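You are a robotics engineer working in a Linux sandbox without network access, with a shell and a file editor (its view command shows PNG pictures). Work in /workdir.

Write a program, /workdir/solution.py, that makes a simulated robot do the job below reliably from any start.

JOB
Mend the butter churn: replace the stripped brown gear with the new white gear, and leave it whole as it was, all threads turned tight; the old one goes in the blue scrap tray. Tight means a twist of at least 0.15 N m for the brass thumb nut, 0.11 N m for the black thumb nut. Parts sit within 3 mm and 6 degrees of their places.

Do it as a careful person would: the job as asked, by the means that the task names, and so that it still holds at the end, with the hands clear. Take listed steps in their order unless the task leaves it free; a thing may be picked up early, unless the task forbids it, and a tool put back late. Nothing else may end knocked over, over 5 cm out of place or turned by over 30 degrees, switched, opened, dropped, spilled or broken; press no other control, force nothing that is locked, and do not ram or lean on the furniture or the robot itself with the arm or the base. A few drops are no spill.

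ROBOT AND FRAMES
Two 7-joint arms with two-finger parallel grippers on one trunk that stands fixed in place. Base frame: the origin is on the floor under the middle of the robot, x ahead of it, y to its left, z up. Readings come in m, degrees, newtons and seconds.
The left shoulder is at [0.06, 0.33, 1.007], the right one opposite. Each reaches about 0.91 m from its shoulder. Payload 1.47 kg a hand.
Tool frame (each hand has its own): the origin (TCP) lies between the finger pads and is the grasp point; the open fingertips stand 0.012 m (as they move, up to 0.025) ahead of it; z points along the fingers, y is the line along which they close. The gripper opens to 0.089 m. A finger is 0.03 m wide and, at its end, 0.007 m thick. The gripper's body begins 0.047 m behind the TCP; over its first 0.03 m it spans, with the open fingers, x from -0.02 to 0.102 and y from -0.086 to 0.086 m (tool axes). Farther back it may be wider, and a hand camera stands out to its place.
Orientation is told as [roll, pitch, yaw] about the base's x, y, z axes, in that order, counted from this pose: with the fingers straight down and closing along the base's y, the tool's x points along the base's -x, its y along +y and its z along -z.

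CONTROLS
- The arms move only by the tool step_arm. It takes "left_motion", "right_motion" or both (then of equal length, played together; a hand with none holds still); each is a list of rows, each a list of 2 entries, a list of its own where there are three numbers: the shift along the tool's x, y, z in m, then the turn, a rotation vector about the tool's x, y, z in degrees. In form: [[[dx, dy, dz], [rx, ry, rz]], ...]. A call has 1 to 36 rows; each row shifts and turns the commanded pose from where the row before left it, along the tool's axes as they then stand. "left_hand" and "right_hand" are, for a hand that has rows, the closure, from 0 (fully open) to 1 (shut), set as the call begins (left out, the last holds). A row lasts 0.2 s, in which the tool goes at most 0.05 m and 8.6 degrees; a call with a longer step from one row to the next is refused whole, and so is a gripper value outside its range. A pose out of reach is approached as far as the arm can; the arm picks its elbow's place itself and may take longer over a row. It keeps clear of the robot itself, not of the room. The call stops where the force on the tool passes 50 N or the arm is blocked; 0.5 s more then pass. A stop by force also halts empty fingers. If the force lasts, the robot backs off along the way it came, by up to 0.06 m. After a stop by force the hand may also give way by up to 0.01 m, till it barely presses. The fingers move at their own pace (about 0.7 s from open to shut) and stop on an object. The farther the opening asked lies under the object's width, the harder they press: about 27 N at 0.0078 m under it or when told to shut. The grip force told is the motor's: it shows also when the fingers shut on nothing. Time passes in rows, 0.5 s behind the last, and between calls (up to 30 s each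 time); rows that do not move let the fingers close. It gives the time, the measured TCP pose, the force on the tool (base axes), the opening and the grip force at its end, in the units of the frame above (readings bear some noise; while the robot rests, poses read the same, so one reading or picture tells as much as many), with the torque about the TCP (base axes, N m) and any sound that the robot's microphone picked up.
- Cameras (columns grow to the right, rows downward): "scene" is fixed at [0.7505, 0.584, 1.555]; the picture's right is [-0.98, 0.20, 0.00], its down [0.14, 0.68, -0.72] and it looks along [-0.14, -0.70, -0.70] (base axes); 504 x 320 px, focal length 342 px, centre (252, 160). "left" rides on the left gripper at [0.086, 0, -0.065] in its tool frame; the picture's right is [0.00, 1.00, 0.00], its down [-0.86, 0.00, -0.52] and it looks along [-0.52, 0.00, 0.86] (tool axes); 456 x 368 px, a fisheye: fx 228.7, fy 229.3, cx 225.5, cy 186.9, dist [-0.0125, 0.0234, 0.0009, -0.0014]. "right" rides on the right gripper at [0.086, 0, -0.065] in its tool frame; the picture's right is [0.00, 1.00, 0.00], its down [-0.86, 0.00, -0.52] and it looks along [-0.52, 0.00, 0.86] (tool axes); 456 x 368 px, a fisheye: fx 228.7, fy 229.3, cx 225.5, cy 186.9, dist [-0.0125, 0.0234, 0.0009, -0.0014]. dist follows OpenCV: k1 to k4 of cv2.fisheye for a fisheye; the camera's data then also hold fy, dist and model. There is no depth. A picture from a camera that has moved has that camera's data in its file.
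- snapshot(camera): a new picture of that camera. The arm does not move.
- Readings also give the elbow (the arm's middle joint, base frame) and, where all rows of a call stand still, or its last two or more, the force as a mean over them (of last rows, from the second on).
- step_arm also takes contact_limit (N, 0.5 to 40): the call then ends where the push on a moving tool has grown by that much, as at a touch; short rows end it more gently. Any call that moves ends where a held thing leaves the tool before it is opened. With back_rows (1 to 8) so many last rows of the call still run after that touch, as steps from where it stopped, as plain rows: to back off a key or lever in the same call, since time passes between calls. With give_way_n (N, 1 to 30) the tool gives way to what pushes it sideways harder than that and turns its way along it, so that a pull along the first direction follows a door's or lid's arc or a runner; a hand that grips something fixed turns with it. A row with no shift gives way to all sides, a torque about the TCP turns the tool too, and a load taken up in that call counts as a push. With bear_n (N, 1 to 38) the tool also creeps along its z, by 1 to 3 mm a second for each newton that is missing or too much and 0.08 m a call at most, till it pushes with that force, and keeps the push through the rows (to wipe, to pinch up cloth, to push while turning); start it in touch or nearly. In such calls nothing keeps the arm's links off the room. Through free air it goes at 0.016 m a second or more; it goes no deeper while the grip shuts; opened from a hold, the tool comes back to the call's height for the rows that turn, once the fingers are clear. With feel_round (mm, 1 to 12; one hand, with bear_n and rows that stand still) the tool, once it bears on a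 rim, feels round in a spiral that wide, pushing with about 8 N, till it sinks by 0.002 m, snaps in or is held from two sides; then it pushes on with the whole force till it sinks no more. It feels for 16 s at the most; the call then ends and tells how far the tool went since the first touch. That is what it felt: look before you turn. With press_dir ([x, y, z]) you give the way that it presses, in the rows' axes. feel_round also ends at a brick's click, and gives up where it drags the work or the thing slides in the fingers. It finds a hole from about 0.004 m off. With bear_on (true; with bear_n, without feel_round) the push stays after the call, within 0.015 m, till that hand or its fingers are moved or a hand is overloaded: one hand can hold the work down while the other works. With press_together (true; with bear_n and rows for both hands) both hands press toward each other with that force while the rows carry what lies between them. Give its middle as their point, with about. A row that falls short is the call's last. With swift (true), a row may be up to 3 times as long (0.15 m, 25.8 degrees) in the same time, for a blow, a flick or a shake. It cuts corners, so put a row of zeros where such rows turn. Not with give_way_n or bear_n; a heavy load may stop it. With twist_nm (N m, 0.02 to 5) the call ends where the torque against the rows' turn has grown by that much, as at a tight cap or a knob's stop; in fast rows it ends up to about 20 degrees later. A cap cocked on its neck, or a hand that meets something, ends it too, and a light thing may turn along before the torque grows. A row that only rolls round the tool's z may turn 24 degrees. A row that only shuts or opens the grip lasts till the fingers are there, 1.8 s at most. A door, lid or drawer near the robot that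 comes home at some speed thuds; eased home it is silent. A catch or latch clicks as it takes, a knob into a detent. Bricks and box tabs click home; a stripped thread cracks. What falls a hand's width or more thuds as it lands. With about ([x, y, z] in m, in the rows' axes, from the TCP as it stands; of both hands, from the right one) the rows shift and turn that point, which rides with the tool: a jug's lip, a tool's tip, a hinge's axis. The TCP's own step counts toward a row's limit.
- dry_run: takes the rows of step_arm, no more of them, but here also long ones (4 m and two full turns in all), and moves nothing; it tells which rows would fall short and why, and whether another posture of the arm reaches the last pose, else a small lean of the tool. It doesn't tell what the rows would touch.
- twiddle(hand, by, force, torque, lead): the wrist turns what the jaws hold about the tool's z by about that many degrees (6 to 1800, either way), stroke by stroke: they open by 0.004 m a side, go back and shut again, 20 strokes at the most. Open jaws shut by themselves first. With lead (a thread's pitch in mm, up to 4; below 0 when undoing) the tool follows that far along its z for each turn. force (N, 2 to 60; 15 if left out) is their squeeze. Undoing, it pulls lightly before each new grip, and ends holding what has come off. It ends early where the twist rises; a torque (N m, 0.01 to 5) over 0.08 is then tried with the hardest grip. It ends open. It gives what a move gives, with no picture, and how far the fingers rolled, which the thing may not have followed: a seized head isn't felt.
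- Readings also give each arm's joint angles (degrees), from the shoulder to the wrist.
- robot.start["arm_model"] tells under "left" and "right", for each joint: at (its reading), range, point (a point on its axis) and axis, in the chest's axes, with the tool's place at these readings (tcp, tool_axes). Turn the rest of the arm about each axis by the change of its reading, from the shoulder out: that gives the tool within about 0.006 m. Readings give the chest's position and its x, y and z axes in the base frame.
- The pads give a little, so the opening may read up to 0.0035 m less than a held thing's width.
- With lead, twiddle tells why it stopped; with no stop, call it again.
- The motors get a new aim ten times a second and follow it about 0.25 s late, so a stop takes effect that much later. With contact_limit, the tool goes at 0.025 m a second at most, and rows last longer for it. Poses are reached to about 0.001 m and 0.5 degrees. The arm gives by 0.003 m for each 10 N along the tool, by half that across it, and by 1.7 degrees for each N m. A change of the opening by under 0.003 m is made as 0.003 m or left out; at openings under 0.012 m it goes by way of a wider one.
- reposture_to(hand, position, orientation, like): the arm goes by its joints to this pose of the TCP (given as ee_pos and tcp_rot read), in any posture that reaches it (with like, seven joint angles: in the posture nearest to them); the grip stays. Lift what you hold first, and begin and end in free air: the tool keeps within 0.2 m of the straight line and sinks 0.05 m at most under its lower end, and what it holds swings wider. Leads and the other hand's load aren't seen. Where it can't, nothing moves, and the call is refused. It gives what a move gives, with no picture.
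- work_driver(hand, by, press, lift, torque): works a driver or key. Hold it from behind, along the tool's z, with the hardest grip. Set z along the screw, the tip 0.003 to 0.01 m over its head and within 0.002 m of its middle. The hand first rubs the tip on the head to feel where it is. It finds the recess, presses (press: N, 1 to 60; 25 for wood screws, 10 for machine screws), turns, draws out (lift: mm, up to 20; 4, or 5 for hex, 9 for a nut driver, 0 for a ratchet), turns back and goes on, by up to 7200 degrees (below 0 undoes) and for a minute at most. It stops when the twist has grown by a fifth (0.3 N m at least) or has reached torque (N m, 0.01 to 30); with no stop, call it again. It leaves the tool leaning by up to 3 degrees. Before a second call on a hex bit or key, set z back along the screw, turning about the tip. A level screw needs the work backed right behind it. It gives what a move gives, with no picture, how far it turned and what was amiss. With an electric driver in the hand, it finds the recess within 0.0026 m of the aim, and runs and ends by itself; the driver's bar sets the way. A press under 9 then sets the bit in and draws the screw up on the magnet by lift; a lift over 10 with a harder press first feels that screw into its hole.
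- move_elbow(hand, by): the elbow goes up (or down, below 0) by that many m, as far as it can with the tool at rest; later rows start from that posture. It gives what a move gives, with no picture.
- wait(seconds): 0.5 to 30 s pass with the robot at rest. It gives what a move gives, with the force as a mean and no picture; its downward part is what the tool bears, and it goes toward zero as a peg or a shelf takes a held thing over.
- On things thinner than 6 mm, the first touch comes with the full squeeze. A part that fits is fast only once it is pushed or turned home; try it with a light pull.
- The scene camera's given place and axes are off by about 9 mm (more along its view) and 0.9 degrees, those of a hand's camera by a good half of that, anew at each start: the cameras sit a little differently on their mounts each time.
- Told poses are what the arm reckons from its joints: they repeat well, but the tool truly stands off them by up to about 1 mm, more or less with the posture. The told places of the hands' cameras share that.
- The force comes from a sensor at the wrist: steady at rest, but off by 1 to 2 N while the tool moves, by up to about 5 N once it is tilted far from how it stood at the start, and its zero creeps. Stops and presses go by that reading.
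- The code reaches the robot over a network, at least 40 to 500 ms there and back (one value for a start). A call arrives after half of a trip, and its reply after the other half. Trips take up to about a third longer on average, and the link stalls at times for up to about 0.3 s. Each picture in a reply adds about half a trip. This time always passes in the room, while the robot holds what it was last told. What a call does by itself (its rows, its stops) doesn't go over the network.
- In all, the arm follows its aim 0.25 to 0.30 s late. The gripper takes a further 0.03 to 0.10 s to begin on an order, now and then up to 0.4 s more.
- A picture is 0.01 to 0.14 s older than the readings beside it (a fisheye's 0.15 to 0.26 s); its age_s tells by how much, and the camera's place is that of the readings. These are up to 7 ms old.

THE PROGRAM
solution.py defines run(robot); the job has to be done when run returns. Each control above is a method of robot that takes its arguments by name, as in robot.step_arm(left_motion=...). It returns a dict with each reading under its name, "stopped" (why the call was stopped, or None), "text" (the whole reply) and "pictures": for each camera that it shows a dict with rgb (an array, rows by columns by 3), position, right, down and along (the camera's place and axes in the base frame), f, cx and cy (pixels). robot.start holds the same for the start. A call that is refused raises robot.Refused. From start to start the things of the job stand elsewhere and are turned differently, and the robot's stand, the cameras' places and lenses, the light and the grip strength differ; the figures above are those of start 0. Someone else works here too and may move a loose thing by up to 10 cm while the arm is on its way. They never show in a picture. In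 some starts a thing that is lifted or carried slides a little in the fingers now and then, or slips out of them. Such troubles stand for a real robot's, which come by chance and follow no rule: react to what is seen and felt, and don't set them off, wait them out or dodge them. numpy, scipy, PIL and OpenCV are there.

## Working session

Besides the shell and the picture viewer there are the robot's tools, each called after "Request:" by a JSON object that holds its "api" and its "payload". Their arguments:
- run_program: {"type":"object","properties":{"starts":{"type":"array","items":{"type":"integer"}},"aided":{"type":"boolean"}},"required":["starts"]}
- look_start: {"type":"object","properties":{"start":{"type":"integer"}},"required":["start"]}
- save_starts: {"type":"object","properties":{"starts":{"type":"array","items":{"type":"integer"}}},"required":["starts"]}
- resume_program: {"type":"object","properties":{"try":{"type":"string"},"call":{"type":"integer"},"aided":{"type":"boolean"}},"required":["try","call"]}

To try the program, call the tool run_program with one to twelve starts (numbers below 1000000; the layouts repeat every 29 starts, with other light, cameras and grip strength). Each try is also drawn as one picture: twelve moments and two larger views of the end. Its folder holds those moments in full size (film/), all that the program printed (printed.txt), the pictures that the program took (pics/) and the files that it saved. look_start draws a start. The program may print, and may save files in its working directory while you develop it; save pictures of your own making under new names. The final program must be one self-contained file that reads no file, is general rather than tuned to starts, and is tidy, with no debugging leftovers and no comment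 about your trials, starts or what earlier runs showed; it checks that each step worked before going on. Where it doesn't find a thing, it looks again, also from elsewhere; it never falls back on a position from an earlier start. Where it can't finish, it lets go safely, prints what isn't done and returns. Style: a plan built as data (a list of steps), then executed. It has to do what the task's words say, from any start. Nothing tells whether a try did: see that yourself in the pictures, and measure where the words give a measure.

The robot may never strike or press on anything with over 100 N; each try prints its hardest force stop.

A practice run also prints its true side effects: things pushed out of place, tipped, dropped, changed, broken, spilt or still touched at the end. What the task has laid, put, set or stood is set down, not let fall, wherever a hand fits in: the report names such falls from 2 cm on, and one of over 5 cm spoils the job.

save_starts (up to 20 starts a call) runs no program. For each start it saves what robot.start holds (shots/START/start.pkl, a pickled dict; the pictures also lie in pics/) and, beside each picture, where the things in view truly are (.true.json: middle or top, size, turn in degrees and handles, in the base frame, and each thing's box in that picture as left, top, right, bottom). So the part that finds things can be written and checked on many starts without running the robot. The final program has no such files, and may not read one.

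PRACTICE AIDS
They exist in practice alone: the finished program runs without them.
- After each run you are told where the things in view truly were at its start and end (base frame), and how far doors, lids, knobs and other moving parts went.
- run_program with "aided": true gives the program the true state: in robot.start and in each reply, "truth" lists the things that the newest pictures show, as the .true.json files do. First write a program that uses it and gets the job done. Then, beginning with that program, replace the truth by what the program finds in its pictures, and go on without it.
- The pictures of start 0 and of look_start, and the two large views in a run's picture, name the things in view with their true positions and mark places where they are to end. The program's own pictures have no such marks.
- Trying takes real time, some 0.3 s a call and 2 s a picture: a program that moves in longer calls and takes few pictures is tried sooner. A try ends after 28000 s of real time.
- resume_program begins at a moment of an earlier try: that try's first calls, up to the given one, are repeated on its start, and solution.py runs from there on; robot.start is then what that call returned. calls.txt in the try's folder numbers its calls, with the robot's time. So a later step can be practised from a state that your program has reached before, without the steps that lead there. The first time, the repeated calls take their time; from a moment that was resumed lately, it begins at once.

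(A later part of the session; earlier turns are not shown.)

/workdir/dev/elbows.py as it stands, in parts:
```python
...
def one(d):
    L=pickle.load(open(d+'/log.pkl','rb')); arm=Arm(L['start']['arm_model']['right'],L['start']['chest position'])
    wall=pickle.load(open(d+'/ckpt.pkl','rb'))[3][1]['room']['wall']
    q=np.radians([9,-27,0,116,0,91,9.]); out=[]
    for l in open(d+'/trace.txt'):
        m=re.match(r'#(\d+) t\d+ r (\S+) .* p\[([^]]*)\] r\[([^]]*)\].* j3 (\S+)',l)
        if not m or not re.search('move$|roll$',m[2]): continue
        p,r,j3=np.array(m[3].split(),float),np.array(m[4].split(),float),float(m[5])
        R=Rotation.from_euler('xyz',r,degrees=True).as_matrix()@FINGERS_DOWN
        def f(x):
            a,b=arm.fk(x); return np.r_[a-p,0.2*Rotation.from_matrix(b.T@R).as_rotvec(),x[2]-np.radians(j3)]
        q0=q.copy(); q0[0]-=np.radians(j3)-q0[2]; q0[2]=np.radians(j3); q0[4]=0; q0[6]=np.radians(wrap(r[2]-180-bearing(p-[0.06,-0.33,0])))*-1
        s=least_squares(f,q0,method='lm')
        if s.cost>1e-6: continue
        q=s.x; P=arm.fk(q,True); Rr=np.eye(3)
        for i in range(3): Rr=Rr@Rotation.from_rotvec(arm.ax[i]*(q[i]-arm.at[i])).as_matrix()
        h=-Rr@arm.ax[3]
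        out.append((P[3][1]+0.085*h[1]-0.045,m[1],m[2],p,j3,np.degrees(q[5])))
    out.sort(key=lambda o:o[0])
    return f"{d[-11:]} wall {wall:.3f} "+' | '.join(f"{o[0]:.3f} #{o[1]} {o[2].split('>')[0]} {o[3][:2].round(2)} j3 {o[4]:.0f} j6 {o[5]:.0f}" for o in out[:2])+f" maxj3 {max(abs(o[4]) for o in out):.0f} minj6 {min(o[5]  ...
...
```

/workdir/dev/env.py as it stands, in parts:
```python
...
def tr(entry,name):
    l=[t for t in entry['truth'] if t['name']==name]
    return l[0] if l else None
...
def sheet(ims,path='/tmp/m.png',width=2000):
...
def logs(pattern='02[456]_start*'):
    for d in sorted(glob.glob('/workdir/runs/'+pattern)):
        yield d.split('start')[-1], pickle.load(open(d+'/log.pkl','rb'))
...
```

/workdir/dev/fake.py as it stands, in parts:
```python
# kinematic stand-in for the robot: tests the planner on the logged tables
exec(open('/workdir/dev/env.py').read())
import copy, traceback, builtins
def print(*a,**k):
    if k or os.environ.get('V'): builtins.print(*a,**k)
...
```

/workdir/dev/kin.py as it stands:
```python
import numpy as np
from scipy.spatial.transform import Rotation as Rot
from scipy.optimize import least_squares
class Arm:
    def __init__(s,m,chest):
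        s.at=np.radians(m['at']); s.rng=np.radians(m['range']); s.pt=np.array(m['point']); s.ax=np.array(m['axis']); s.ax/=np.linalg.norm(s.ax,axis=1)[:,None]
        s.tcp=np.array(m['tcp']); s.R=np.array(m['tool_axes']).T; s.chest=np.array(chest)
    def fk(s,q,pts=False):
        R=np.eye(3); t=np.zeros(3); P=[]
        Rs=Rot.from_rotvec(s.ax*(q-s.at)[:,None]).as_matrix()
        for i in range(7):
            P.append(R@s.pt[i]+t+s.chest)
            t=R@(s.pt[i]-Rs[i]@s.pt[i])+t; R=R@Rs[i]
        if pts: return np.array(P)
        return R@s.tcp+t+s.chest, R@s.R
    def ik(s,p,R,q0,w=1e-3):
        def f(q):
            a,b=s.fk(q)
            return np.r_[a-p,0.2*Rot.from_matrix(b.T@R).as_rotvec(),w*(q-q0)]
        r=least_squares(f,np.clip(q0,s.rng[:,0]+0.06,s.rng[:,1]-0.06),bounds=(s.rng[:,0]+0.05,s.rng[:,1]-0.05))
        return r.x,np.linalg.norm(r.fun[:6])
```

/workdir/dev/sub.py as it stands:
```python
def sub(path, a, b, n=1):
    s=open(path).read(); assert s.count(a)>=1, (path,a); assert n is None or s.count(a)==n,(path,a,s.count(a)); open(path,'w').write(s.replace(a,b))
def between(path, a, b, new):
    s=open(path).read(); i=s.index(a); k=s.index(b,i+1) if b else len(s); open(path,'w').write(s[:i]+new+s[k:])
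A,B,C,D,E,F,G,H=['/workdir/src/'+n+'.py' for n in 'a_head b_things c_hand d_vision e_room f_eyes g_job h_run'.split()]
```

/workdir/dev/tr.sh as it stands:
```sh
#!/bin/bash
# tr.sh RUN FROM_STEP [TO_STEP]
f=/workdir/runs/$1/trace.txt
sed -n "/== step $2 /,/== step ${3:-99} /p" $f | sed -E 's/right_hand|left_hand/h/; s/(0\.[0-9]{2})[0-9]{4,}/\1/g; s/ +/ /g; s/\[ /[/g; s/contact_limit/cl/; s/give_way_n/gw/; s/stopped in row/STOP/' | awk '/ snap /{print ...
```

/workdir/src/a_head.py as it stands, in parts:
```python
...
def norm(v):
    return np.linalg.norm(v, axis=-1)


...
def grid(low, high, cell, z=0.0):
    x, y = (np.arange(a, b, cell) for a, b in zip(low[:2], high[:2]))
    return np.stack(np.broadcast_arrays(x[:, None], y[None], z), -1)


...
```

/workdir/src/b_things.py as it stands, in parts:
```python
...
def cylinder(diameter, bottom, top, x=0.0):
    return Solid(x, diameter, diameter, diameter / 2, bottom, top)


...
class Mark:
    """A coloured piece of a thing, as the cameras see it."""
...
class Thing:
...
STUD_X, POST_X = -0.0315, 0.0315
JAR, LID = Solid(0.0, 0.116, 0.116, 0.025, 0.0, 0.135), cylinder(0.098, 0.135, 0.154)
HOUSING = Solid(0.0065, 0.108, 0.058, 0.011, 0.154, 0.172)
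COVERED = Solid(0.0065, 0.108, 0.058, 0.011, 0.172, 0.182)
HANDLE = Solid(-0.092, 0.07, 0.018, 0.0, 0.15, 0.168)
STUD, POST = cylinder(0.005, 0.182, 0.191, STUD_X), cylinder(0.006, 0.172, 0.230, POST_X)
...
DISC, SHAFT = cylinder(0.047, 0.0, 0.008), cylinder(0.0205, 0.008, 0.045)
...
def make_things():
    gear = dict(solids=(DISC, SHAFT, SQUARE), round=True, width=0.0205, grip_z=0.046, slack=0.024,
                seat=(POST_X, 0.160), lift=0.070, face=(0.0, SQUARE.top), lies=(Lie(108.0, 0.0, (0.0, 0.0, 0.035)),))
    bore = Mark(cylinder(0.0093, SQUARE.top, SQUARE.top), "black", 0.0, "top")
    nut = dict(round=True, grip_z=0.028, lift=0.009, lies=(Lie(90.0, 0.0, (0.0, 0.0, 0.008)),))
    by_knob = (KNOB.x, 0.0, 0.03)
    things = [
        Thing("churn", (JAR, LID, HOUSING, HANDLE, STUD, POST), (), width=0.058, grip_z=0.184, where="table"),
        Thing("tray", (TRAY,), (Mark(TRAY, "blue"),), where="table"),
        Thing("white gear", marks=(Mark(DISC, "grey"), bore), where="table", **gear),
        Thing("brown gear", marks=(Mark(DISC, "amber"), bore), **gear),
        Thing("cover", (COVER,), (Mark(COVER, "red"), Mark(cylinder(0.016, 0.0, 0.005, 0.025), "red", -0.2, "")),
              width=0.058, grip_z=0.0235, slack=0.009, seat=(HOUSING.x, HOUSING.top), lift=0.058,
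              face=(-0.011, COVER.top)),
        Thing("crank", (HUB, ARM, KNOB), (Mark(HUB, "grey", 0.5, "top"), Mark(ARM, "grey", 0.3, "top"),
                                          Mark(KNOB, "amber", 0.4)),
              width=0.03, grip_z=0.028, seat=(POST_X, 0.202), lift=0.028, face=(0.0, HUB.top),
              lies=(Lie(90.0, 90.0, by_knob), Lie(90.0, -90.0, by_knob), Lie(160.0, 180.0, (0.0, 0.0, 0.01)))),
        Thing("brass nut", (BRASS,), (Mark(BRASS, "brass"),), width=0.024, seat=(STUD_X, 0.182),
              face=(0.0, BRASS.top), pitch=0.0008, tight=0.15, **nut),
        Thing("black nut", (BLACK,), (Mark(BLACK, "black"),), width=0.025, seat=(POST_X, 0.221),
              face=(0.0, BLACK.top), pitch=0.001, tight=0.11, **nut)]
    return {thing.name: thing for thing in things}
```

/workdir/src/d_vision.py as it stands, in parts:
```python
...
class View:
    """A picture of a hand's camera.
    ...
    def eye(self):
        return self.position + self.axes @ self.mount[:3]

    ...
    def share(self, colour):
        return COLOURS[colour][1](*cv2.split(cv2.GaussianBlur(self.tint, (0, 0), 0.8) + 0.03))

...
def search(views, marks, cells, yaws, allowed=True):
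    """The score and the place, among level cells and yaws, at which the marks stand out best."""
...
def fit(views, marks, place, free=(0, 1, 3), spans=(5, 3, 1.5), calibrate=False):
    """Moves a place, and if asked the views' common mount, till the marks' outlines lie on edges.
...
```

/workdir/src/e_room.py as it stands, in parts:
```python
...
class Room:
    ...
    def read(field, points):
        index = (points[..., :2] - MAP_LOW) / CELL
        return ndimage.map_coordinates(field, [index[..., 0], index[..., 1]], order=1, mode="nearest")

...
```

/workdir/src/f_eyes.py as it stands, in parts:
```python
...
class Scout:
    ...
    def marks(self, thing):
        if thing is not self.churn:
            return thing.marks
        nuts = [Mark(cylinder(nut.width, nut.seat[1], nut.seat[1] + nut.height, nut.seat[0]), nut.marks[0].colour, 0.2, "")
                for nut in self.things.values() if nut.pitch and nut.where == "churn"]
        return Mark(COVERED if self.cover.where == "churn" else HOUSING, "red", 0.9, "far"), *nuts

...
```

```bash
cd /workdir && W=230 bash dev/tr.sh 048_start140 5 | tail -75
```

```text
#131 t359 r take_off>unscrew>roll 36r {'gw': 1} p[0.6738 -0.0234 0.9549] r[0. 0.2 1.5] F[-0.1 -0.7 0.3] T[0.05 0.02 0.03] w0.0239 j3 26.3 
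#132 t360 r unscrew>regrip>grip 1r {'h': 0.59} p[0.6737 -0.0233 0.955 ] r[0. 0.2 1.4] F[0.2 -0.3 0.3] T[0.05 0.04 0. ] w0.0359 j3 26.3 
#133 t361 r unscrew>regrip>move 1r {} p[0.6737 -0.0233 0.9549] r[0. 0.2 1.4] F[0.1 -0.3 0.4] T[0.06 0.01 0. ] w0.0359 j3 26.3 
#134 t365 r unscrew>regrip>roll 14r {} p[0.6737 -0.0234 0.9549] r[0.2 -0.1 51.4] F[-0.8 -0.1 0.3] T[0.03 -0.11 0.01] w0.0359 j3 -17.6 
#135 t367 r unscrew>regrip>move 3r {} p[0.6746 -0.0225 0.9549] r[0.2 -0.2 51.6] F[-0.4 -0.4 0.2] T[0.07 -0.06 0. ] w0.0359 j3 -17.4 
#136 t369 r regrip>seize>comply 6r {'gw': 1, 'h': 1.0} p[0.6748 -0.0227 0.9551] r[0.1 -0.2 51.6] F[0.9 -0.8 0.3] T[0.06 -0.04 0.01] w0.0237 j3 -17.4 
#137 t377 r take_off>unscrew>roll 36r {'gw': 1} p[0.6748 -0.0232 0.9556] r[0.1 -0.4 1.7] F[-0.9 0.6 0.6] T[0.11 -0.03 0.03] w0.0237 j3 26.1 
#138 t379 r on_thread>feel>move 15r {'cl': 3.5} p[0.6748 -0.0232 0.9556] r[0.1 -0.4 1.7] F[-0.9 -0.4 -1. ] T[0.03 0.01 0.01] w0.0237 j3 26.1 STOP 5 (right hand): the force on the tool changed by as muc
#139 t380 r unscrew>on_thread>move 1r {} p[0.6748 -0.0232 0.9556] r[0.1 -0.4 1.7] F[-0.4 -0.4 0.4] T[0.05 -0.03 0.03] w0.0237 j3 26.1 
#140 t382 r unscrew>regrip>grip 1r {'h': 0.59} p[0.6748 -0.0232 0.9556] r[0.1 -0.4 1.7] F[-0.2 -0.4 0.5] T[0.05 -0.02 0.01] w0.0356 j3 26.1 
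#141 t383 r unscrew>regrip>move 1r {} p[0.6748 -0.0232 0.9556] r[0.1 -0.4 1.7] F[-0.1 -0.4 0.4] T[0.07 -0.01 0.01] w0.0356 j3 26.1 
#142 t386 r unscrew>regrip>roll 14r {} p[0.6752 -0.0231 0.9558] r[-0.3 -0.2 51.4] F[-0.1 0.2 0.2] T[-0.02 -0.02 0. ] w0.0356 j3 -17.6 
#143 t388 r unscrew>regrip>move 3r {} p[0.6743 -0.0236 0.9559] r[0.1 0.2 51.5] F[-0.3 -0.4 0.6] T[0.06 -0.04 0.01] w0.0356 j3 -17.4 
#144 t390 r regrip>seize>comply 6r {'gw': 1, 'h': 1.0} p[0.6741 -0.0235 0.9563] r[0.1 0.2 51.5] F[-1.4 0. 0.5] T[0.08 -0.04 -0.01] w0.0239 j3 -17.4 
#145 t398 r take_off>unscrew>roll 36r {'gw': 1} p[0.6741 -0.0231 0.957 ] r[0.1 0. 1.5] F[-0.3 -0.4 0.6] T[0.06 -0.05 0.01] w0.0239 j3 25.8 
#146 t400 r on_thread>feel>move 15r {'cl': 3.5} p[0.6741 -0.0231 0.957 ] r[0. 0. 1.4] F[-0.8 -0.4 0.3] T[-0.03 0. 0. ] w0.0239 j3 25.8 STOP 6 (right hand): the force on the tool changed by as muc
#147 t402 r unscrew>on_thread>move 1r {} p[0.6741 -0.0231 0.957 ] r[0. 0. 1.4] F[-0.4 -0.2 0.5] T[0.01 -0.04 -0.02] w0.0239 j3 25.8 
#148 t403 r unscrew>regrip>grip 1r {'h': 0.59} p[0.6741 -0.0231 0.9571] r[0. 0. 1.4] F[-0.1 -0.3 0.3] T[0.05 -0.02 0. ] w0.0359 j3 25.8 
#149 t404 r unscrew>regrip>move 1r {} p[0.6742 -0.0232 0.9557] r[0. 0. 1.4] F[-0.2 -0.6 0.5] T[0.09 -0.04 0. ] w0.0359 j3 25.8 
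#150 t408 r unscrew>regrip>roll 14r {} p[0.6745 -0.0236 0.9562] r[0.3 0.2 51.4] F[-0.4 -0.3 0.2] T[0.05 -0.06 0.01] w0.0359 j3 -17.0 
#151 t410 r unscrew>regrip>move 3r {} p[0.6744 -0.0232 0.9564] r[0.3 0.2 51.7] F[-0.2 -0.2 0.3] T[0.03 -0.03 0. ] w0.0359 j3 -16.9 
#152 t412 r regrip>seize>comply 6r {'gw': 1, 'h': 1.0} p[0.6744 -0.0232 0.9565] r[0.3 0.2 51.7] F[0. -0.5 0.4] T[0.06 -0.05 0. ] w0.0237 j3 -16.9 
#153 t420 r take_off>unscrew>roll 36r {'gw': 1} p[0.6748 -0.0232 0.9566] r[0.1 0.2 1.2] F[-0.4 -0.6 0.4] T[0.06 -0.02 -0.01] w0.0237 j3 25.1 
#154 t424 r on_thread>feel>move 15r {'cl': 3.5} p[0.6747 -0.023 0.9659] r[0.1 0.3 1.2] F[0. -0.4 -0.5] T[0.07 0.01 0. ] w0.0237 j3 24.7 
#155 t425 r take_off>feel>move 2r {'cl': 8} p[0.6744 -0.0233 0.9768] r[0.1 0.2 1.2] F[-0.1 -0.6 -0.2] T[0.09 0. 0. ] w0.0237 j3 23.7 
 elbow -0.11
 rooms [-0.1394 -0.3698 -0.4072 -0.3683 0.0274 -0.3995 -0.1672 -0.2747 -0.3819] [22. 62. 23.7 21.1 -20.8 98.6 -150.7]
#156 t428 r go>set_elbow>reposture 0r {'hand': 'right'} p[0.6748 -0.0232 0.9755] r[0.1 0.2 1.2] F[-0.3 -0.4 0. ] T[0.06 -0.04 0.01] w0.0237 j3 23.4 
 elbow now -0.371 [21.6 61.1 23.4 23.2 -20.4 97.5 -150.5]
#157 t430 r go>feel>move 4r {'cl': 5} p[0.6729 -0.0246 0.9839] r[0.2 0. 1.2] F[-0.1 -0.5 -0.5] T[0.07 -0.01 0. ] w0.0237 j3 4.5 
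Trouble at 'take off the brass nut': the right hand has no clear way
== step 5 remove ('brass nut',)
 elbow -0.091
 rooms [0.0259 0.0264 0.0269 0.0274 -0.4725 0.0276 0.0271 0.0266 0.0261] [25.2 56.7 4.5 28.4 -3.6 94.8 -153.8]
 elbow now -0.091 [25.2 56.7 4.5 28.4 -3.6 94.8 -153.8]
#158 t432 r go>feel>move 3r {'cl': 5} p[0.672 -0.0251 0.9885] r[0.3 0. 1.2] F[-0.3 -0.1 -0.1] T[0.01 -0.04 0. ] w0.0237 j3 4.6 
Trouble at 'take off the brass nut': the right hand has no clear way
== step 5 remove ('brass nut',)
 elbow -0.315
 rooms [-0.0154 -0.2501 -0.1434 -0.2982 -0.3539 0.0276 -0.3474 -0.4676 -0.0957] [25.3 58.2 4.6 25. -3.6 96.8 -153.9]
 elbow now -0.315 [25.3 58.2 4.6 25. -3.6 96.8 -153.9]
#159 t434 r go>feel>move 3r {'cl': 5} p[0.6704 -0.0261 0.9936] r[0.3 -0.2 1.2] F[-0.1 -0.6 -0.3] T[0.1 -0.02 0. ] w0.0237 j3 0.9 
Trouble at 'take off the brass nut': the right hand has no clear way
== step 5 remove ('brass nut',)
 elbow -0.211
 rooms [0.026 0.0265 0.027 -0.0133 -0.1877 0.0275 0.027 0.0265 0.026 ] [26.1 55.4 0.9 29.1 -0.5 95.2 -154.6]
 elbow now -0.211 [26.1 55.4 0.9 29.1 -0.5 95.2 -154.6]
#160 t436 r go>feel>move 3r {'cl': 5} p[0.6694 -0.0267 0.9994] r[0.4 -0.2 1.2] F[-0.2 -0.1 -0.1] T[0.02 -0.03 0. ] w0.0237 j3 0.9 
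Trouble at 'take off the brass nut': the right hand has no clear way
== step 5 remove ('brass nut',)
 elbow -0.048
 rooms [0.026 0.0265 0.027 0.0028 -0.2379 0.0275 0.027 0.0265 0.026 ] [26.1 56.9 0.9 25.3 -0.5 97.4 -154.6]
 elbow now -0.048 [26.1 56.9 0.9 25.3 -0.5 97.4 -154.6]
#161 t438 r go>feel>move 3r {'cl': 5} p[0.6681 -0.0274 1.0047] r[0.5 -0.4 1.2] F[0. -0.4 -0.2] T[0.06 0.01 0. ] w0.0237 j3 1.0 
Trouble at 'take off the brass nut': the right hand has no clear way
== step 5 remove ('brass nut',)
 elbow -0.056
 rooms [0.026 0.0265 0.027 0.0186 -0.1636 0.0275 0.027 0.0266 0.0261] [26.1 56.6 1. 25.1 -0.6 97.8 -154.6]
 elbow now -0.056 [26.1 56.6 1. 25.1 -0.6 97.8 -154.6]
#162 t440 r go>feel>move 3r {'cl': 5} p[0.6665 -0.0282 1.0085] r[0.4 -0.3 1.2] F[0. -0.1 -0.2] T[0.03 -0.01 -0.01] w0.0237 j3 1.0 
Trouble at 'take off the brass nut': the right hand has no clear way
 elbow 0.093
#163 t443 r put>go>move 24r {} p[0.6864 -0.0828 0.948 ] r[1.4 -0.3 -49.1] F[-0.1 -0.3 1.1] T[0.02 0.01 0.01] w0.0237 j3 -5.5 STOP 9 (right hand): the force on the tool passed its limit 
Trouble at 'set down what is held': the right hand was stopped: STOP 9 (right hand): the force on the tool passed its limit at 57 N (the readings are from after the stop); the commanded pose is now the measured
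#164 t445 r let_go>feel>move 32r {'cl': 3} p[0.6862 -0.082 0.9477] r[1.4 -0.3 -48.9] F[-0.2 -0.3 0.9] T[0.05 -0.02 0. ] w0.0237 j3 -5.3 STOP 2 (right hand): the force on the tool changed by as muc
#165 t446 r attempt>let_go>grip 1r {'h': 0.50} p[0.6877 -0.084 0.9478] r[1.4 -0.5 -48.9] F[2.3 -2.1 -0.1] T[0.02 -0.05 0.07] w0.0437 j3 -5.5 
#166 t448 r let_go>feel>move 7r {'cl': 5} p[0.6865 -0.0815 0.9775] r[1.4 -0.3 -48.9] F[-0.3 -0.5 0.2] T[0.08 -0.04 0. ] w0.0437 j3 -5.1 
 elbow 0.177
#167 t450 l clear_hands>go>move 3r {} p[0.39 0.2799 1.1267] r[0. -0.1 179.9] F[0.1 -0.2 -0.2] T[0.04 0. 0.01] w0.0889 j3 -0.9 
 elbow -0.004
 rooms [-0.0848 -0.0671 -0.044 -0.021 0.0016 0.0238 0.0269 0.0264 0.0259] [24. 44.7 -5.1 50.9 3.8 83. -111.1]
#168 t452 r go>set_elbow>reposture 0r {'hand': 'right'} p[0.6863 -0.0828 0.9774] r[1.3 -0.4 -48.9] F[-0.3 -0.3 0. ] T[0.07 -0.04 0. ] w0.0437 j3 17.1 
 elbow now 0.045 [13.2 45.5 17.1 50.8 -12.2 83.6 -104.7]
#169 t456 r clear_hands>go>move 19r {} p[0.3896 -0.2801 1.1264] r[0.1 0.1 179.8] F[0.1 -0.5 0.2] T[0.08 0.01 0. ] w0.0437 j3 7.4 
Not done: take off the brass nut; take off the cover; put the brown gear in the tray; fit the white gear; stand the churn where it stood; fit the cover; screw on the brass nut; fit the crank; screw on the black
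```

```bash
cd /workdir && cat dev/env.py; W=120 bash dev/tr.sh 048_start131 10 | grep -v "^ elbow" | cut -c1-190 | head -90
```

```text
import pickle,sys,time,glob,os
exec(''.join(open(f).read() for f in sorted(glob.glob('/workdir/src/*.py'))))
np.set_printoptions(precision=4,suppress=True,linewidth=200)
def tr(entry,name):
    l=[t for t in entry['truth'] if t['name']==name]
    return l[0] if l else None
def draw(view,marks,place,span=1.5,scale=4,pad=12):
    e=edges(view,marks,place,span)
    px=view.pixels(e[:,:3]@yawed(place[3]).T+place[:3])
    if len(px)==0: return np.zeros((50,50,3),'u1')
    lo=np.maximum(px.min(0).astype(int)-pad,0); hi=px.max(0).astype(int)+pad
    im=cv2.resize(np.ascontiguousarray(view.picture['rgb'][lo[1]:hi[1],lo[0]:hi[0],::-1]),None,fx=scale,fy=scale,interpolation=cv2.INTER_CUBIC)
    for p,q,w in zip(px,e[:,3:5],e[:,7]):
        cv2.circle(im,tuple(((p-lo+0.5)*scale*16).astype(int)),20,(0,255,0),-1,cv2.LINE_AA,4)
        if w>0.3: cv2.circle(im,tuple(((q-lo+0.5)*scale*16).astype(int)),14,(255,0,0),-1,cv2.LINE_AA,4)
    return im
def sheet(ims,path='/tmp/m.png',width=2000):
    rows=[[]]
    for im in ims:
        if sum(i.shape[1] for i in rows[-1])+im.shape[1]>width and rows[-1]: rows.append([])
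        rows[-1].append(im)
    H=sum(max(i.shape[0] for i in r) for r in rows); W=np.zeros((H,max(sum(i.shape[1] for i in r) for r in rows),3),'u1'); y=0
    for r in rows:
        x=0
        for i in r: W[y:y+i.shape[0],x:x+i.shape[1]]=i; x+=i.shape[1]
        y+=max(i.shape[0] for i in r)
    cv2.imwrite(path,W)
def logs(pattern='02[456]_start*'):
    for d in sorted(glob.glob('/workdir/runs/'+pattern)):
        yield d.split('start')[-1], pickle.load(open(d+'/log.pkl','rb'))
def true_place(log,name):
    """place of a thing from the first entry that lists it"""
    for e in log:
        if name=='churn':
            a,b=tr(e,'brass thumb nut'),tr(e,'black thumb nut')
            if a and b: return np.r_[(np.array(a['centre'][:2])+b['centre'][:2])/2,0.74,a['yaw']]
        elif tr(e,name): t=tr(e,name); return np.r_[(t.get('centre') or t['top'])[:2],0.74,t['yaw']]
def top_view(job,label='',k=2.6,extra=()):
    r=job.room; im=np.full(r.open.shape+(3,),255,'u1'); im[r.inland>0]=(170,205,225); im[r.open<0]=(150,150,150)
    im=cv2.resize(im,None,fx=k,fy=k,interpolation=cv2.INTER_NEAREST)
    P=lambda p: (((p[...,:2]-MAP_LOW)/CELL+0.5)*k)[...,::-1].astype(np.int32)
    col={'churn':(0,0,200),'tray':(200,80,0),'white gear':(255,255,255),'brown gear':(0,80,140),'cover':(0,0,255),'crank':(90,90,90),'brass nut':(0,190,230),'black nut':(0,0,0)}
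    for t in job.things.values():
        if t.where!='churn':
            for so in t.solids:
                q=P(placed(so.outline(0.004)[0],t.place)); cv2.fillPoly(im,[q],col[t.name]); cv2.polylines(im,[q],True,(0,0,0))
    for h in (job.left,job.right):
        cv2.circle(im,tuple(map(int,P(h.shoulder))),int(0.72/CELL*k),(0,160,0)); cv2.circle(im,tuple(map(int,P(h.aim))),4,(255,0,255),-1)
    for p in extra: cv2.circle(im,tuple(map(int,P(p))),2,(0,120,0),-1)
    im=np.ascontiguousarray(im[int(30*k):int(185*k),int(55*k):int(305*k)][::-1,::-1]); cv2.putText(im,label,(5,20),0,0.6,(0,0,0),2); return im
class _Start:
    def __init__(self,start): self.start=start
def job_at(run,step,cls=None,robot=None):
    n,S=pickle.load(open(f'/workdir/runs/{run}/ckpt.pkl','rb'))[step]; d=pickle.load(open(f'/workdir/runs/{run}/log.pkl','rb'))
    job=(cls or Job)((robot or _Start)(d['start'])); vars(job).update(S['job']); vars(job.room).update(S['room'])
    for n,s in S['things'].items():
        for k in ('where','place'): setattr(job.things[n],k,s[k])
    for side in ('left','right'):
        h=getattr(job,side); vars(h).update(S[side]); h.held=h.held and job.things[h.held]
    return job,d['log']
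== step 10 install ('cover',)
#230 t552 r locate>go>move 15r {} p[0.671 -0.2423 1.0286] r[0.1 -0.4 -75.6] F[0.4 0.1 0.3] T[-0.01 0.06 -0.01] w0.0121 j3 14.0 
#231 snap 25 attempt>install>locate>snap [buttec [0.644 -0.14 0.855] -76 0] [whiteg [0.66 -0.202 0.93] -135 0] [gearc [0
 search 0.44 [0.6527 -0.1718 0.7405 284.7151]
 fit 0.91 [0.6524 -0.172 0.7405 284.506 ] 
 note churn [0.6524 -0.172 0.7405 284.506 ]
#232 t557 r locate>go>move 21r {} p[0.6929 -0.2992 0.84 ] r[-0.2 -0.2 159.6] F[0.3 -0.1 0.5] T[0.02 0.05 -0.01] w0.0121 j3 -6.1 
#233 snap 26 install>pick>locate>snap [buttec [0.644 -0.14 0.855] -76 0] [whiteg [0.66 -0.202 0.93] -135 0] [gearc [0.72
 search 0.94 [0.7273 -0.2955 0.7405 157.5 ]
 fit 1.0 [0.7286 -0.2948 0.7405 159.7953] 
 note cover [0.7286 -0.2948 0.7405 159.7953]
#234 t560 r come_down>go>move 5r {'h': 0.05} p[0.7286 -0.2948 0.7895] r[0.2 0.1 159.7] F[0.4 -0.1 0.4] T[0.02 0.07 -0.01] w0.0836 j3 -5.7 
#235 t562 r pick>come_down>move 7r {'cl': 5} p[0.7286 -0.2951 0.7637] r[0.2 0.1 159.6] F[0.3 -0.1 0.5] T[0.01 0.05 -0.01] w0.0836 j3 -5.6 
#236 t564 r pick>seize>grip 1r {'h': 1.0} p[0.7285 -0.2947 0.7636] r[-0.2 0. 159.6] F[0.4 0. 0.4] T[-0.02 0. -0.02] w0.058 j3 -5.3 
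#237 t566 r install>pick>move 3r {} p[0.7282 -0.2951 0.7891] r[-0.2 0. 159.6] F[0.3 0. -1.4] T[0.01 0.07 -0.01] w0.058 j3 -5.5 
#238 t568 r insert>go>move 25r {} p[0.7284 -0.2956 0.9646] r[-0.2 0.1 159.6] F[0.3 0. 0.1] T[-0.01 0.06 0. ] w0.0 j3 -5.8 STOP 6 (right hand): the held thing left the tool; the comma heard: 
#239 t569 r go>check>grip 1r {'h': 0.05} p[0.7286 -0.2952 0.9649] r[-0.3 0.1 159.6] F[0.3 -0.1 0.2] T[0.02 0.07 -0.01] w0.0836 j3 -5.8 
#240 t571 r check>feel>move 7r {'cl': 5} p[0.7285 -0.2956 0.9939] r[-0.2 0.1 159.6] F[-0.1 -0.1 0. ] T[0.02 0.02 -0.01] w0.0836 j3 -5.7 
Trouble at 'fit the cover': the cover has slipped out of the right hand
#241 t574 r locate>go>move 9r {} p[0.6686 -0.3237 0.8806] r[-0.1 -0.2 -154.5] F[0.3 0. 0.4] T[0. 0.06 -0.01] w0.0836 j3 1.2 
#242 snap 27 retrieve>lie_of>locate>snap [buttec [0.644 -0.14 0.855] -76 0] [whiteg [0.66 -0.202 0.93] -135 0] [gearc [0
 search 0.94 [0.7265 -0.2956 0.7405 157.5 ]
 fit 1.0 [0.728 -0.296 0.7405 160.5073] 
 note cover [0.728 -0.296 0.7405 160.5073]
== step 10 install ('cover',)
#243 t578 r locate>go>move 13r {} p[0.6706 -0.242 1.0283] r[-0.1 0. -75.5] F[0.3 -0.1 0.3] T[0.01 0.05 -0.01] w0.0836 j3 15.9 
#244 snap 28 attempt>install>locate>snap [buttec [0.644 -0.14 0.855] -76 0] [whiteg [0.66 -0.202 0.93] -135 0] [gearc [0
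 search 0.45 [0.6524 -0.172 0.7405 284.506 ]
 fit 0.92 [0.6522 -0.172 0.7405 284.4586] 
 note churn [0.6522 -0.172 0.7405 284.4586]
#245 t584 r locate>go>move 24r {} p[0.6909 -0.3006 0.8403] r[-0.1 -0.2 138.2] F[0.4 -0.1 0.4] T[0.02 0.08 -0.01] w0.0836 j3 -7.7 
#246 snap 29 install>pick>locate>snap [buttec [0.644 -0.14 0.855] -76 0] [whiteg [0.66 -0.202 0.93] -135 0] [gearc [0.72
 search 0.93 [0.726 -0.296 0.7405 157.5 ]
 fit 1.0 [0.7277 -0.2951 0.7405 161.0154] 
 note cover [0.7277 -0.2951 0.7405 161.0154]
#247 t587 r come_down>go>move 6r {'h': 0.05} p[0.7273 -0.2953 0.789 ] r[-0.2 0.3 160.9] F[0.3 -0.1 0.3] T[0.01 0.06 0. ] w0.0836 j3 -2.9 
#248 t588 r pick>come_down>move 6r {'cl': 5} p[0.7277 -0.2952 0.7642] r[-0.1 0.2 160.9] F[0.3 -0.1 0.6] T[0.02 0.06 0. ] w0.0836 j3 -2.9 
#249 t590 r pick>seize>grip 1r {'h': 1.0} p[0.7279 -0.2952 0.7641] r[0. -0.2 160.9] F[0.8 -0.2 0.4] T[0.06 0.06 -0.02] w0.058 j3 -2.9 
#250 t592 r install>pick>move 3r {} p[0.7276 -0.2955 0.7894] r[0. -0.2 160.9] F[0.4 0. -1.5] T[0.01 0.08 -0.01] w0.058 j3 -2.9 
#251 t596 r insert>go>move 25r {} p[0.6815 -0.2217 1.0176] r[-0.1 -0.2 -122. ] F[0.2 -0.2 0.1] T[0.03 0.04 -0.01] w0.0 j3 10.2 STOP 17 (right hand): the held thing left the tool; the comm he
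#252 t597 r go>check>grip 1r {'h': 0.05} p[0.6817 -0.2215 1.0176] r[0. -0.1 -122.1] F[0.4 -0.2 0.4] T[0.04 0.08 -0.01] w0.0843 j3 10.2 
#253 t600 r check>feel>move 7r {'cl': 5} p[0.6815 -0.2218 1.0478] r[0. -0.1 -122.1] F[0.3 0. 0.4] T[0.01 0.06 -0.01] w0.0848 j3 10.1 
Trouble at 'fit the cover': the cover has slipped out of the right hand
#254 t603 r locate>go>move 13r {} p[0.5316 -0.2339 0.854 ] r[-9.5 22.1 165.6] F[-1.3 -0.3 0.8] T[0.03 -0.12 0.01] w0.0848 j3 4.5 
#255 snap 30 retrieve>lie_of>locate>snap [buttec [0.644 -0.14 0.855] -76 0] [whiteg [0.66 -0.202 0.93] -135 0] [gearc [0
 search 0.0 [0.4914 -0.4119 0.7405 0. ]
#256 t607 r overview>go>move 12r {} p[0.5699 -0.3305 1.147 ] r[0. 30. -179.9] F[-1.7 -0.3 0.7] T[0.04 -0.16 0.03] w0.0848 j3 -3.3 
#257 snap 31 locate>find>overview>snap [buttec [0.644 -0.14 0.855] -76 0] [whiteg [0.66 -0.202 0.93] -135 0] [gearc [0.8
#258 t610 r overview>go>move 10r {} p[0.5699 -0.1105 1.1472] r[-0.1 30. -180. ] F[-1.7 -0.3 0.8] T[0.04 -0.14 0.02] w0.0848 j3 16.9 
#259 snap 32 locate>find>overview>snap [buttec [0.644 -0.14 0.855] -76 0] [whiteg [0.66 -0.202 0.93] -135 0] [gearc [0.8
 search 0.78 [0.85 -0.38 0.7405 277.5 ]
 note cover [0.85 -0.38 0.7405 277.5 ]
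#260 t615 r locate>go>move 16r {} p[0.7638 -0.3749 0.8814] r[-0.1 0.2 176.3] F[0.2 0.1 0.7] T[0. 0.04 -0.01] w0.0848 j3 4.7 
#261 snap 33 retrieve>lie_of>locate>snap [buttec [0.644 -0.14 0.855] -76 0] [whiteg [0.66 -0.202 0.93] -135 0] [gearc [0
 search 0.95 [0.85 -0.38 0.7405 277.5 ]
 fit 1.0 [0.8507 -0.3793 0.7405 277.7069] 
 note cover [0.8507 -0.3793 0.7405 277.7069]
== step 10 install ('cover',)
Trouble at 'fit the cover': the cover can't be brought where it has to go
== step 10 install ('cover',)
Trouble at 'fit the cover': the cover can't be brought where it has to go
== step 10 install ('cover',)
Trouble at 'fit the cover': the cover can't be brought where it has to go
== step 10 install ('cover',)
Trouble at 'fit the cover': the cover can't be brought where it has to go
#262 t619 l clear_hands>go>move 3r {} p[0.3902 0.2802 1.1266] r[0.3 -0.1 179.9] F[0.1 0. -0.3] T[0. 0. 0.] w0.0473 j3 -5.5 
#263 t623 r clear_hands>go>move 16r {} p[0.3902 -0.2799 1.127 ] r[0.2 -0.1 179.9] F[0.6 -0.1 0.5] T[0.01 0.1 -0.01] w0.0848 j3 8.5 
Not done: fit the cover; screw on the brass nut; fit the crank; screw on the black nut; point the crank as it was; take the hands away
```

```bash
cd /workdir && cat > /tmp/sc.py <<'EOF'
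exec(open('/workdir/dev/env.py').read())
import re,collections
out=collections.defaultdict(list)
for d in sorted(glob.glob('/workdir/runs/0[2-9]*_start*')):
    if not os.path.exists(d+'/trace.txt') or int(d.split('/')[-1][:3])<24: continue
    L=open(d+'/trace.txt').read().split('\n'); step=0
    for i,l in enumerate(L):
        m=re.match(r'== step (\d+)',l)
        if m: step=int(m[1])
        m=re.match(r'\s+search ([\d.]+)',l)
        if m:
            nxt=[x for x in L[i+1:i+3] if x.strip().startswith('note')]
            if nxt and 'search' not in L[i+1]:
                name=re.match(r'\s+note ([a-z ]+) \[',nxt[0])[1]
                out[name,step if name=='churn' else 0].append((float(m[1]),d.split('/')[-1]))
for k in sorted(out):
    v=sorted(out[k]); print(k,len(v),v[:3],'median',v[len(v)//2][0])
ims=[]
for run,k in (('048_start117',22),('048_start131',25),('048_start120',None)):
    L=pickle.load(open(f'/workdir/runs/{run}/log.pkl','rb'))['log']
    if k is None: k=[i for i,e in enumerate(L) if e['things']['white gear'][0]=='churn'][0]
    v=View(L[k]['pic'],L[k]['mount'])
    ims+= [np.ascontiguousarray(L[k]['pic']['rgb'][...,::-1]), np.repeat((255*v.share('red')).astype('u1')[...,None],3,2)]
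sheet(ims,width=1400)
EOF
python3 /tmp/sc.py
```

```text
('black nut', 0) 57 [(0.51, '038_start88'), (0.55, '038_start91'), (0.56, '038_start89')] median 0.94
('brass nut', 0) 49 [(0.79, '038_start94'), (0.8, '038_start94'), (0.88, '037_start84')] median 0.97
('brown gear', 0) 130 [(0.49, '044_start93'), (0.49, '045_start93'), (0.5, '045_start93')] median 0.92
('churn', 1) 83 [(0.73, '024_start31'), (0.76, '025_start53'), (0.77, '025_start52')] median 0.91
('churn', 2) 354 [(0.62, '024_start38'), (0.63, '025_start49'), (0.64, '025_start45')] median 0.92
('churn', 3) 54 [(0.85, '031_start66'), (0.87, '033_start84'), (0.87, '048_start126')] median 0.97
('churn', 4) 54 [(0.67, '031_start66'), (0.67, '048_start126'), (0.68, '033_start84')] median 0.79
('churn', 5) 53 [(0.8, '033_start84'), (0.8, '038_start90'), (0.81, '031_start66')] median 0.9
('churn', 6) 53 [(0.81, '028_start61'), (0.81, '028_start63'), (0.81, '033_start82')] median 0.82
('churn', 7) 51 [(0.49, '048_start117'), (0.51, '033_start73'), (0.52, '032_start73')] median 0.59
('churn', 8) 54 [(0.55, '038_start88'), (0.57, '038_start88'), (0.7, '048_start117')] median 0.8
('churn', 9) 5 [(0.52, '048_start133'), (0.53, '027_start46'), (0.53, '028_start60')] median 0.53
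('churn', 10) 45 [(0.42, '031_start70'), (0.42, '033_start73'), (0.42, '048_start117')] median 0.52
('churn', 11) 41 [(0.78, '029_start60'), (0.78, '033_start85'), (0.78, '048_start120')] median 0.79
('churn', 12) 102 [(0.75, '033_start84'), (0.77, '031_start69'), (0.77, '031_start69')] median 0.86
('churn', 13) 35 [(0.67, '048_start136'), (0.69, '037_start84'), (0.7, '034_start84')] median 0.75
('churn', 14) 30 [(0.84, '034_start84'), (0.84, '037_start84'), (0.84, '048_start126')] median 0.93
('cover', 0) 55 [(0.66, '029_start63'), (0.78, '048_start131'), (0.92, '031_start70')] median 0.94
('crank', 0) 83 [(0.43, '033_start77'), (0.43, '038_start93'), (0.43, '041_start93')] median 0.99
('tray', 0) 337 [(0.77, '027_start29'), (0.77, '027_start29'), (0.77, '027_start29')] median 0.95
('white gear', 0) 234 [(0.42, '038_start89'), (0.61, '038_start90'), (0.63, '038_start90')] median 0.93
```

View /tmp/m.png

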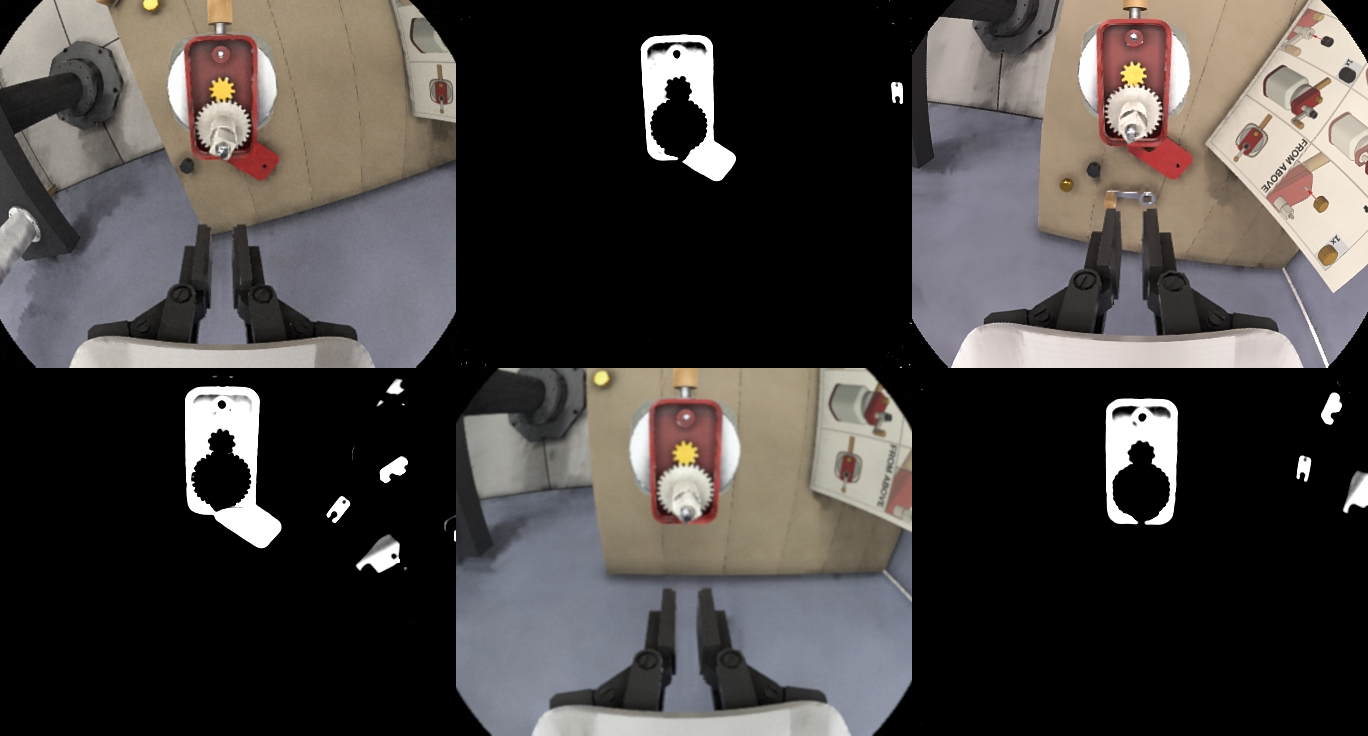

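```bash
cd /workdir && python3 - <<'EOF'
exec(open('dev/sub.py').read())
sub(F,'''        if thing is not self.churn:
            return thing.marks
''','''        if thing is not self.churn or self.cover.where != "churn":
            return thing.marks
''')
sub(F,'''        return Mark(COVERED if self.cover.where == "churn" else HOUSING, "red", 0.9, "far"), *nuts''','''        return Mark(COVERED, "red", 0.9, "far"), *nuts''')
sub(B,'''        Thing("churn", (JAR, LID, HOUSING, HANDLE, STUD, POST), (), width=0.058, grip_z=0.184, where="table"),''','''        Thing("churn", (JAR, LID, HOUSING, HANDLE, STUD, POST), opened, width=0.058, grip_z=0.184, where="table"),''')
sub(B,'''    things = [
''','''    opened = (Mark(HOUSING, "red", 1.3, "far"), Mark(cylinder(DISC.width, 0.16, HOUSING.top, POST_X), "red", -0.4, ""))
    things = [
''')
EOF
cat > /tmp/sc.py <<'EOF'
exec(open('/workdir/dev/env.py').read())
T=make_things(); res=[]
for s,d in list(logs('048_start*'))+list(logs('03[13]_start*')):
    for e in d['log']:
        if e['things']['cover'][0]!='churn' and 'locate' in e['who'] and e['pose'][2]>0.98 and 'overview' not in e['who'] and tr(e,'butter churn'):
            t=tr(e,'butter churn'); c=e['things']['churn'][1]
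            v=View(e['pic'],e['mount'],e['free'])
            if norm(v.eye[:2]-c[:2])>0.12: continue
            sc,p=search([v],T['churn'].marks,grid(c-0.19,c+0.19,0.002,c[2]),c[3]+np.arange(-60,61,7.5))
            q,share=fit([v],T['churn'].marks,p)
            res.append((round(float(sc),2),s,e['n'],round(1000*norm(p[:2]-q[:2]),1),round(1000*norm(c[:2]-q[:2]),1),round(share,2)))
res.sort(); print(len(res),res[:8]); print(sorted(res,key=lambda r:-r[3])[:5]); print(sorted(res,key=lambda r:r[5])[:5])
EOF
python3 /tmp/sc.py; cat dev/elbows.py; python3 dev/elbows.py '048_start*'; grep -c reposture runs/048*/trace.txt
```

```text
98 [(0.59, '117', 223, np.float64(0.4), np.float64(0.4), 0.85), (0.59, '117', 229, np.float64(0.7), np.float64(6.2), 0.83), (0.59, '117', 254, np.float64(0.7), np.float64(6.3), 0.82), (0.59, '117', 289, np.float64(0.6), np.float64(6.2), 0.85), (0.59, '117', 326, np.float64(0.5), np.float64(6.1), 0.85), (0.6, '117', 247, np.float64(0.5), np.float64(6.2), 0.83), (0.6, '117', 273, np.float64(0.4), np.float64(6.0), 0.82), (0.6, '117', 307, np.float64(0.5), np.float64(6.1), 0.81)]
[(0.73, '82', 218, np.float64(1.6), np.float64(0.4), 0.98), (0.74, '139', 203, np.float64(1.6), np.float64(0.5), 0.99), (0.77, '66', 236, np.float64(1.5), np.float64(1.5), 0.92), (0.79, '133', 162, np.float64(1.5), np.float64(1.0), 1.0), (0.73, '68', 165, np.float64(1.4), np.float64(0.6), 0.96)]
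[(0.6, '117', 307, np.float64(0.5), np.float64(6.1), 0.81), (0.59, '117', 254, np.float64(0.7), np.float64(6.3), 0.82), (0.6, '117', 273, np.float64(0.4), np.float64(6.0), 0.82), (0.59, '117', 229, np.float64(0.7), np.float64(6.2), 0.83), (0.6, '117', 247, np.float64(0.5), np.float64(6.2), 0.83)]
exec(open('/workdir/dev/env.py').read())
exec(open('/workdir/dev/kin.py').read())
import re
from multiprocessing import Pool
def one(d):
    L=pickle.load(open(d+'/log.pkl','rb')); arm=Arm(L['start']['arm_model']['right'],L['start']['chest position'])
    wall=pickle.load(open(d+'/ckpt.pkl','rb'))[3][1]['room']['wall']
    q=np.radians([9,-27,0,116,0,91,9.]); out=[]
    for l in open(d+'/trace.txt'):
        m=re.match(r'#(\d+) t\d+ r (\S+) .* p\[([^]]*)\] r\[([^]]*)\].* j3 (\S+)',l)
        if not m or not re.search('move$|roll$',m[2]): continue
        p,r,j3=np.array(m[3].split(),float),np.array(m[4].split(),float),float(m[5])
        R=Rotation.from_euler('xyz',r,degrees=True).as_matrix()@FINGERS_DOWN
        def f(x):
            a,b=arm.fk(x); return np.r_[a-p,0.2*Rotation.from_matrix(b.T@R).as_rotvec(),x[2]-np.radians(j3)]
        q0=q.copy(); q0[0]-=np.radians(j3)-q0[2]; q0[2]=np.radians(j3); q0[4]=0; q0[6]=np.radians(wrap(r[2]-180-bearing(p-[0.06,-0.33,0])))*-1
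        s=least_squares(f,q0,method='lm')
        if s.cost>1e-6: continue
        q=s.x; P=arm.fk(q,True); Rr=np.eye(3)
        for i in range(3): Rr=Rr@Rotation.from_rotvec(arm.ax[i]*(q[i]-arm.at[i])).as_matrix()
        h=-Rr@arm.ax[3]
        out.append((P[3][1]+0.085*h[1]-0.045,m[1],m[2],p,j3,np.degrees(q[5])))
    out.sort(key=lambda o:o[0])
    return f"{d[-11:]} wall {wall:.3f} "+' | '.join(f"{o[0]:.3f} #{o[1]} {o[2].split('>')[0]} {o[3][:2].round(2)} j3 {o[4]:.0f} j6 {o[5]:.0f}" for o in out[:2])+f" maxj3 {max(abs(o[4]) for o in out):.0f} minj6 {min(o[5] for o in out):.0f}"
if __name__=='__main__':
    with Pool(4) as P:
        for r in P.map(one,sorted(glob.glob('/workdir/runs/'+sys.argv[1]))): print(r)
48_start117 wall -0.490 -0.470 #269 overview [ 0.48 -0.2 ] j3 7 j6 55 | -0.470 #244 overview [ 0.48 -0.2 ] j3 7 j6 55 maxj3 46 minj6 36
48_start120 wall -0.495 -0.508 #369 screw_down [ 0.67 -0.28] j3 -31 j6 -238 | -0.508 #365 install [ 0.67 -0.28] j3 -31 j6 -238 maxj3 34 minj6 -301
48_start122 wall -0.490 -0.468 #457 clear_hands [ 0.39 -0.28] j3 2 j6 91 | -0.466 #15 locate [ 0.7 -0.3] j3 24 j6 94 maxj3 47 minj6 10
48_start124 wall -0.495 -0.469 #156 put [ 0.57 -0.34] j3 3 j6 35 | -0.468 #155 put [ 0.57 -0.34] j3 3 j6 39 maxj3 39 minj6 35
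48_start126 wall -0.495 -0.473 #430 clear_hands [ 0.39 -0.28] j3 -0 j6 91 | -0.467 #157 put [ 0.58 -0.31] j3 6 j6 37 maxj3 47 minj6 36
48_start131 wall -0.550 -0.494 #148 put [ 0.58 -0.4 ] j3 5 j6 38 | -0.492 #147 put [ 0.58 -0.4 ] j3 5 j6 41 maxj3 35 minj6 8
48_start133 wall -0.550 -0.508 #271 pick [ 0.62 -0.4 ] j3 10 j6 41 | -0.506 #273 install [ 0.62 -0.4 ] j3 10 j6 44 maxj3 40 minj6 -1
48_start136 wall -0.500 -0.476 #156 put [ 0.61 -0.34] j3 6 j6 39 | -0.476 #424 clear_hands [ 0.39 -0.28] j3 -2 j6 91 maxj3 45 minj6 39
48_start139 wall -0.550 -0.530 #270 pick [ 0.61 -0.4 ] j3 20 j6 42 | -0.527 #272 install [ 0.61 -0.4 ] j3 21 j6 45 maxj3 39 minj6 -12
48_start140 wall -0.500 -0.467 #89 put [ 0.67 -0.34] j3 1 j6 50 | -0.467 #90 put [ 0.67 -0.34] j3 1 j6 47 maxj3 41 minj6 44
runs/048_start117/trace.txt:16
runs/048_start120/trace.txt:7
runs/048_start122/trace.txt:7
runs/048_start124/trace.txt:4
runs/048_start126/trace.txt:5
runs/048_start131/trace.txt:2
runs/048_start133/trace.txt:3
runs/048_start136/trace.txt:4
runs/048_start139/trace.txt:4
runs/048_start140/trace.txt:4
```

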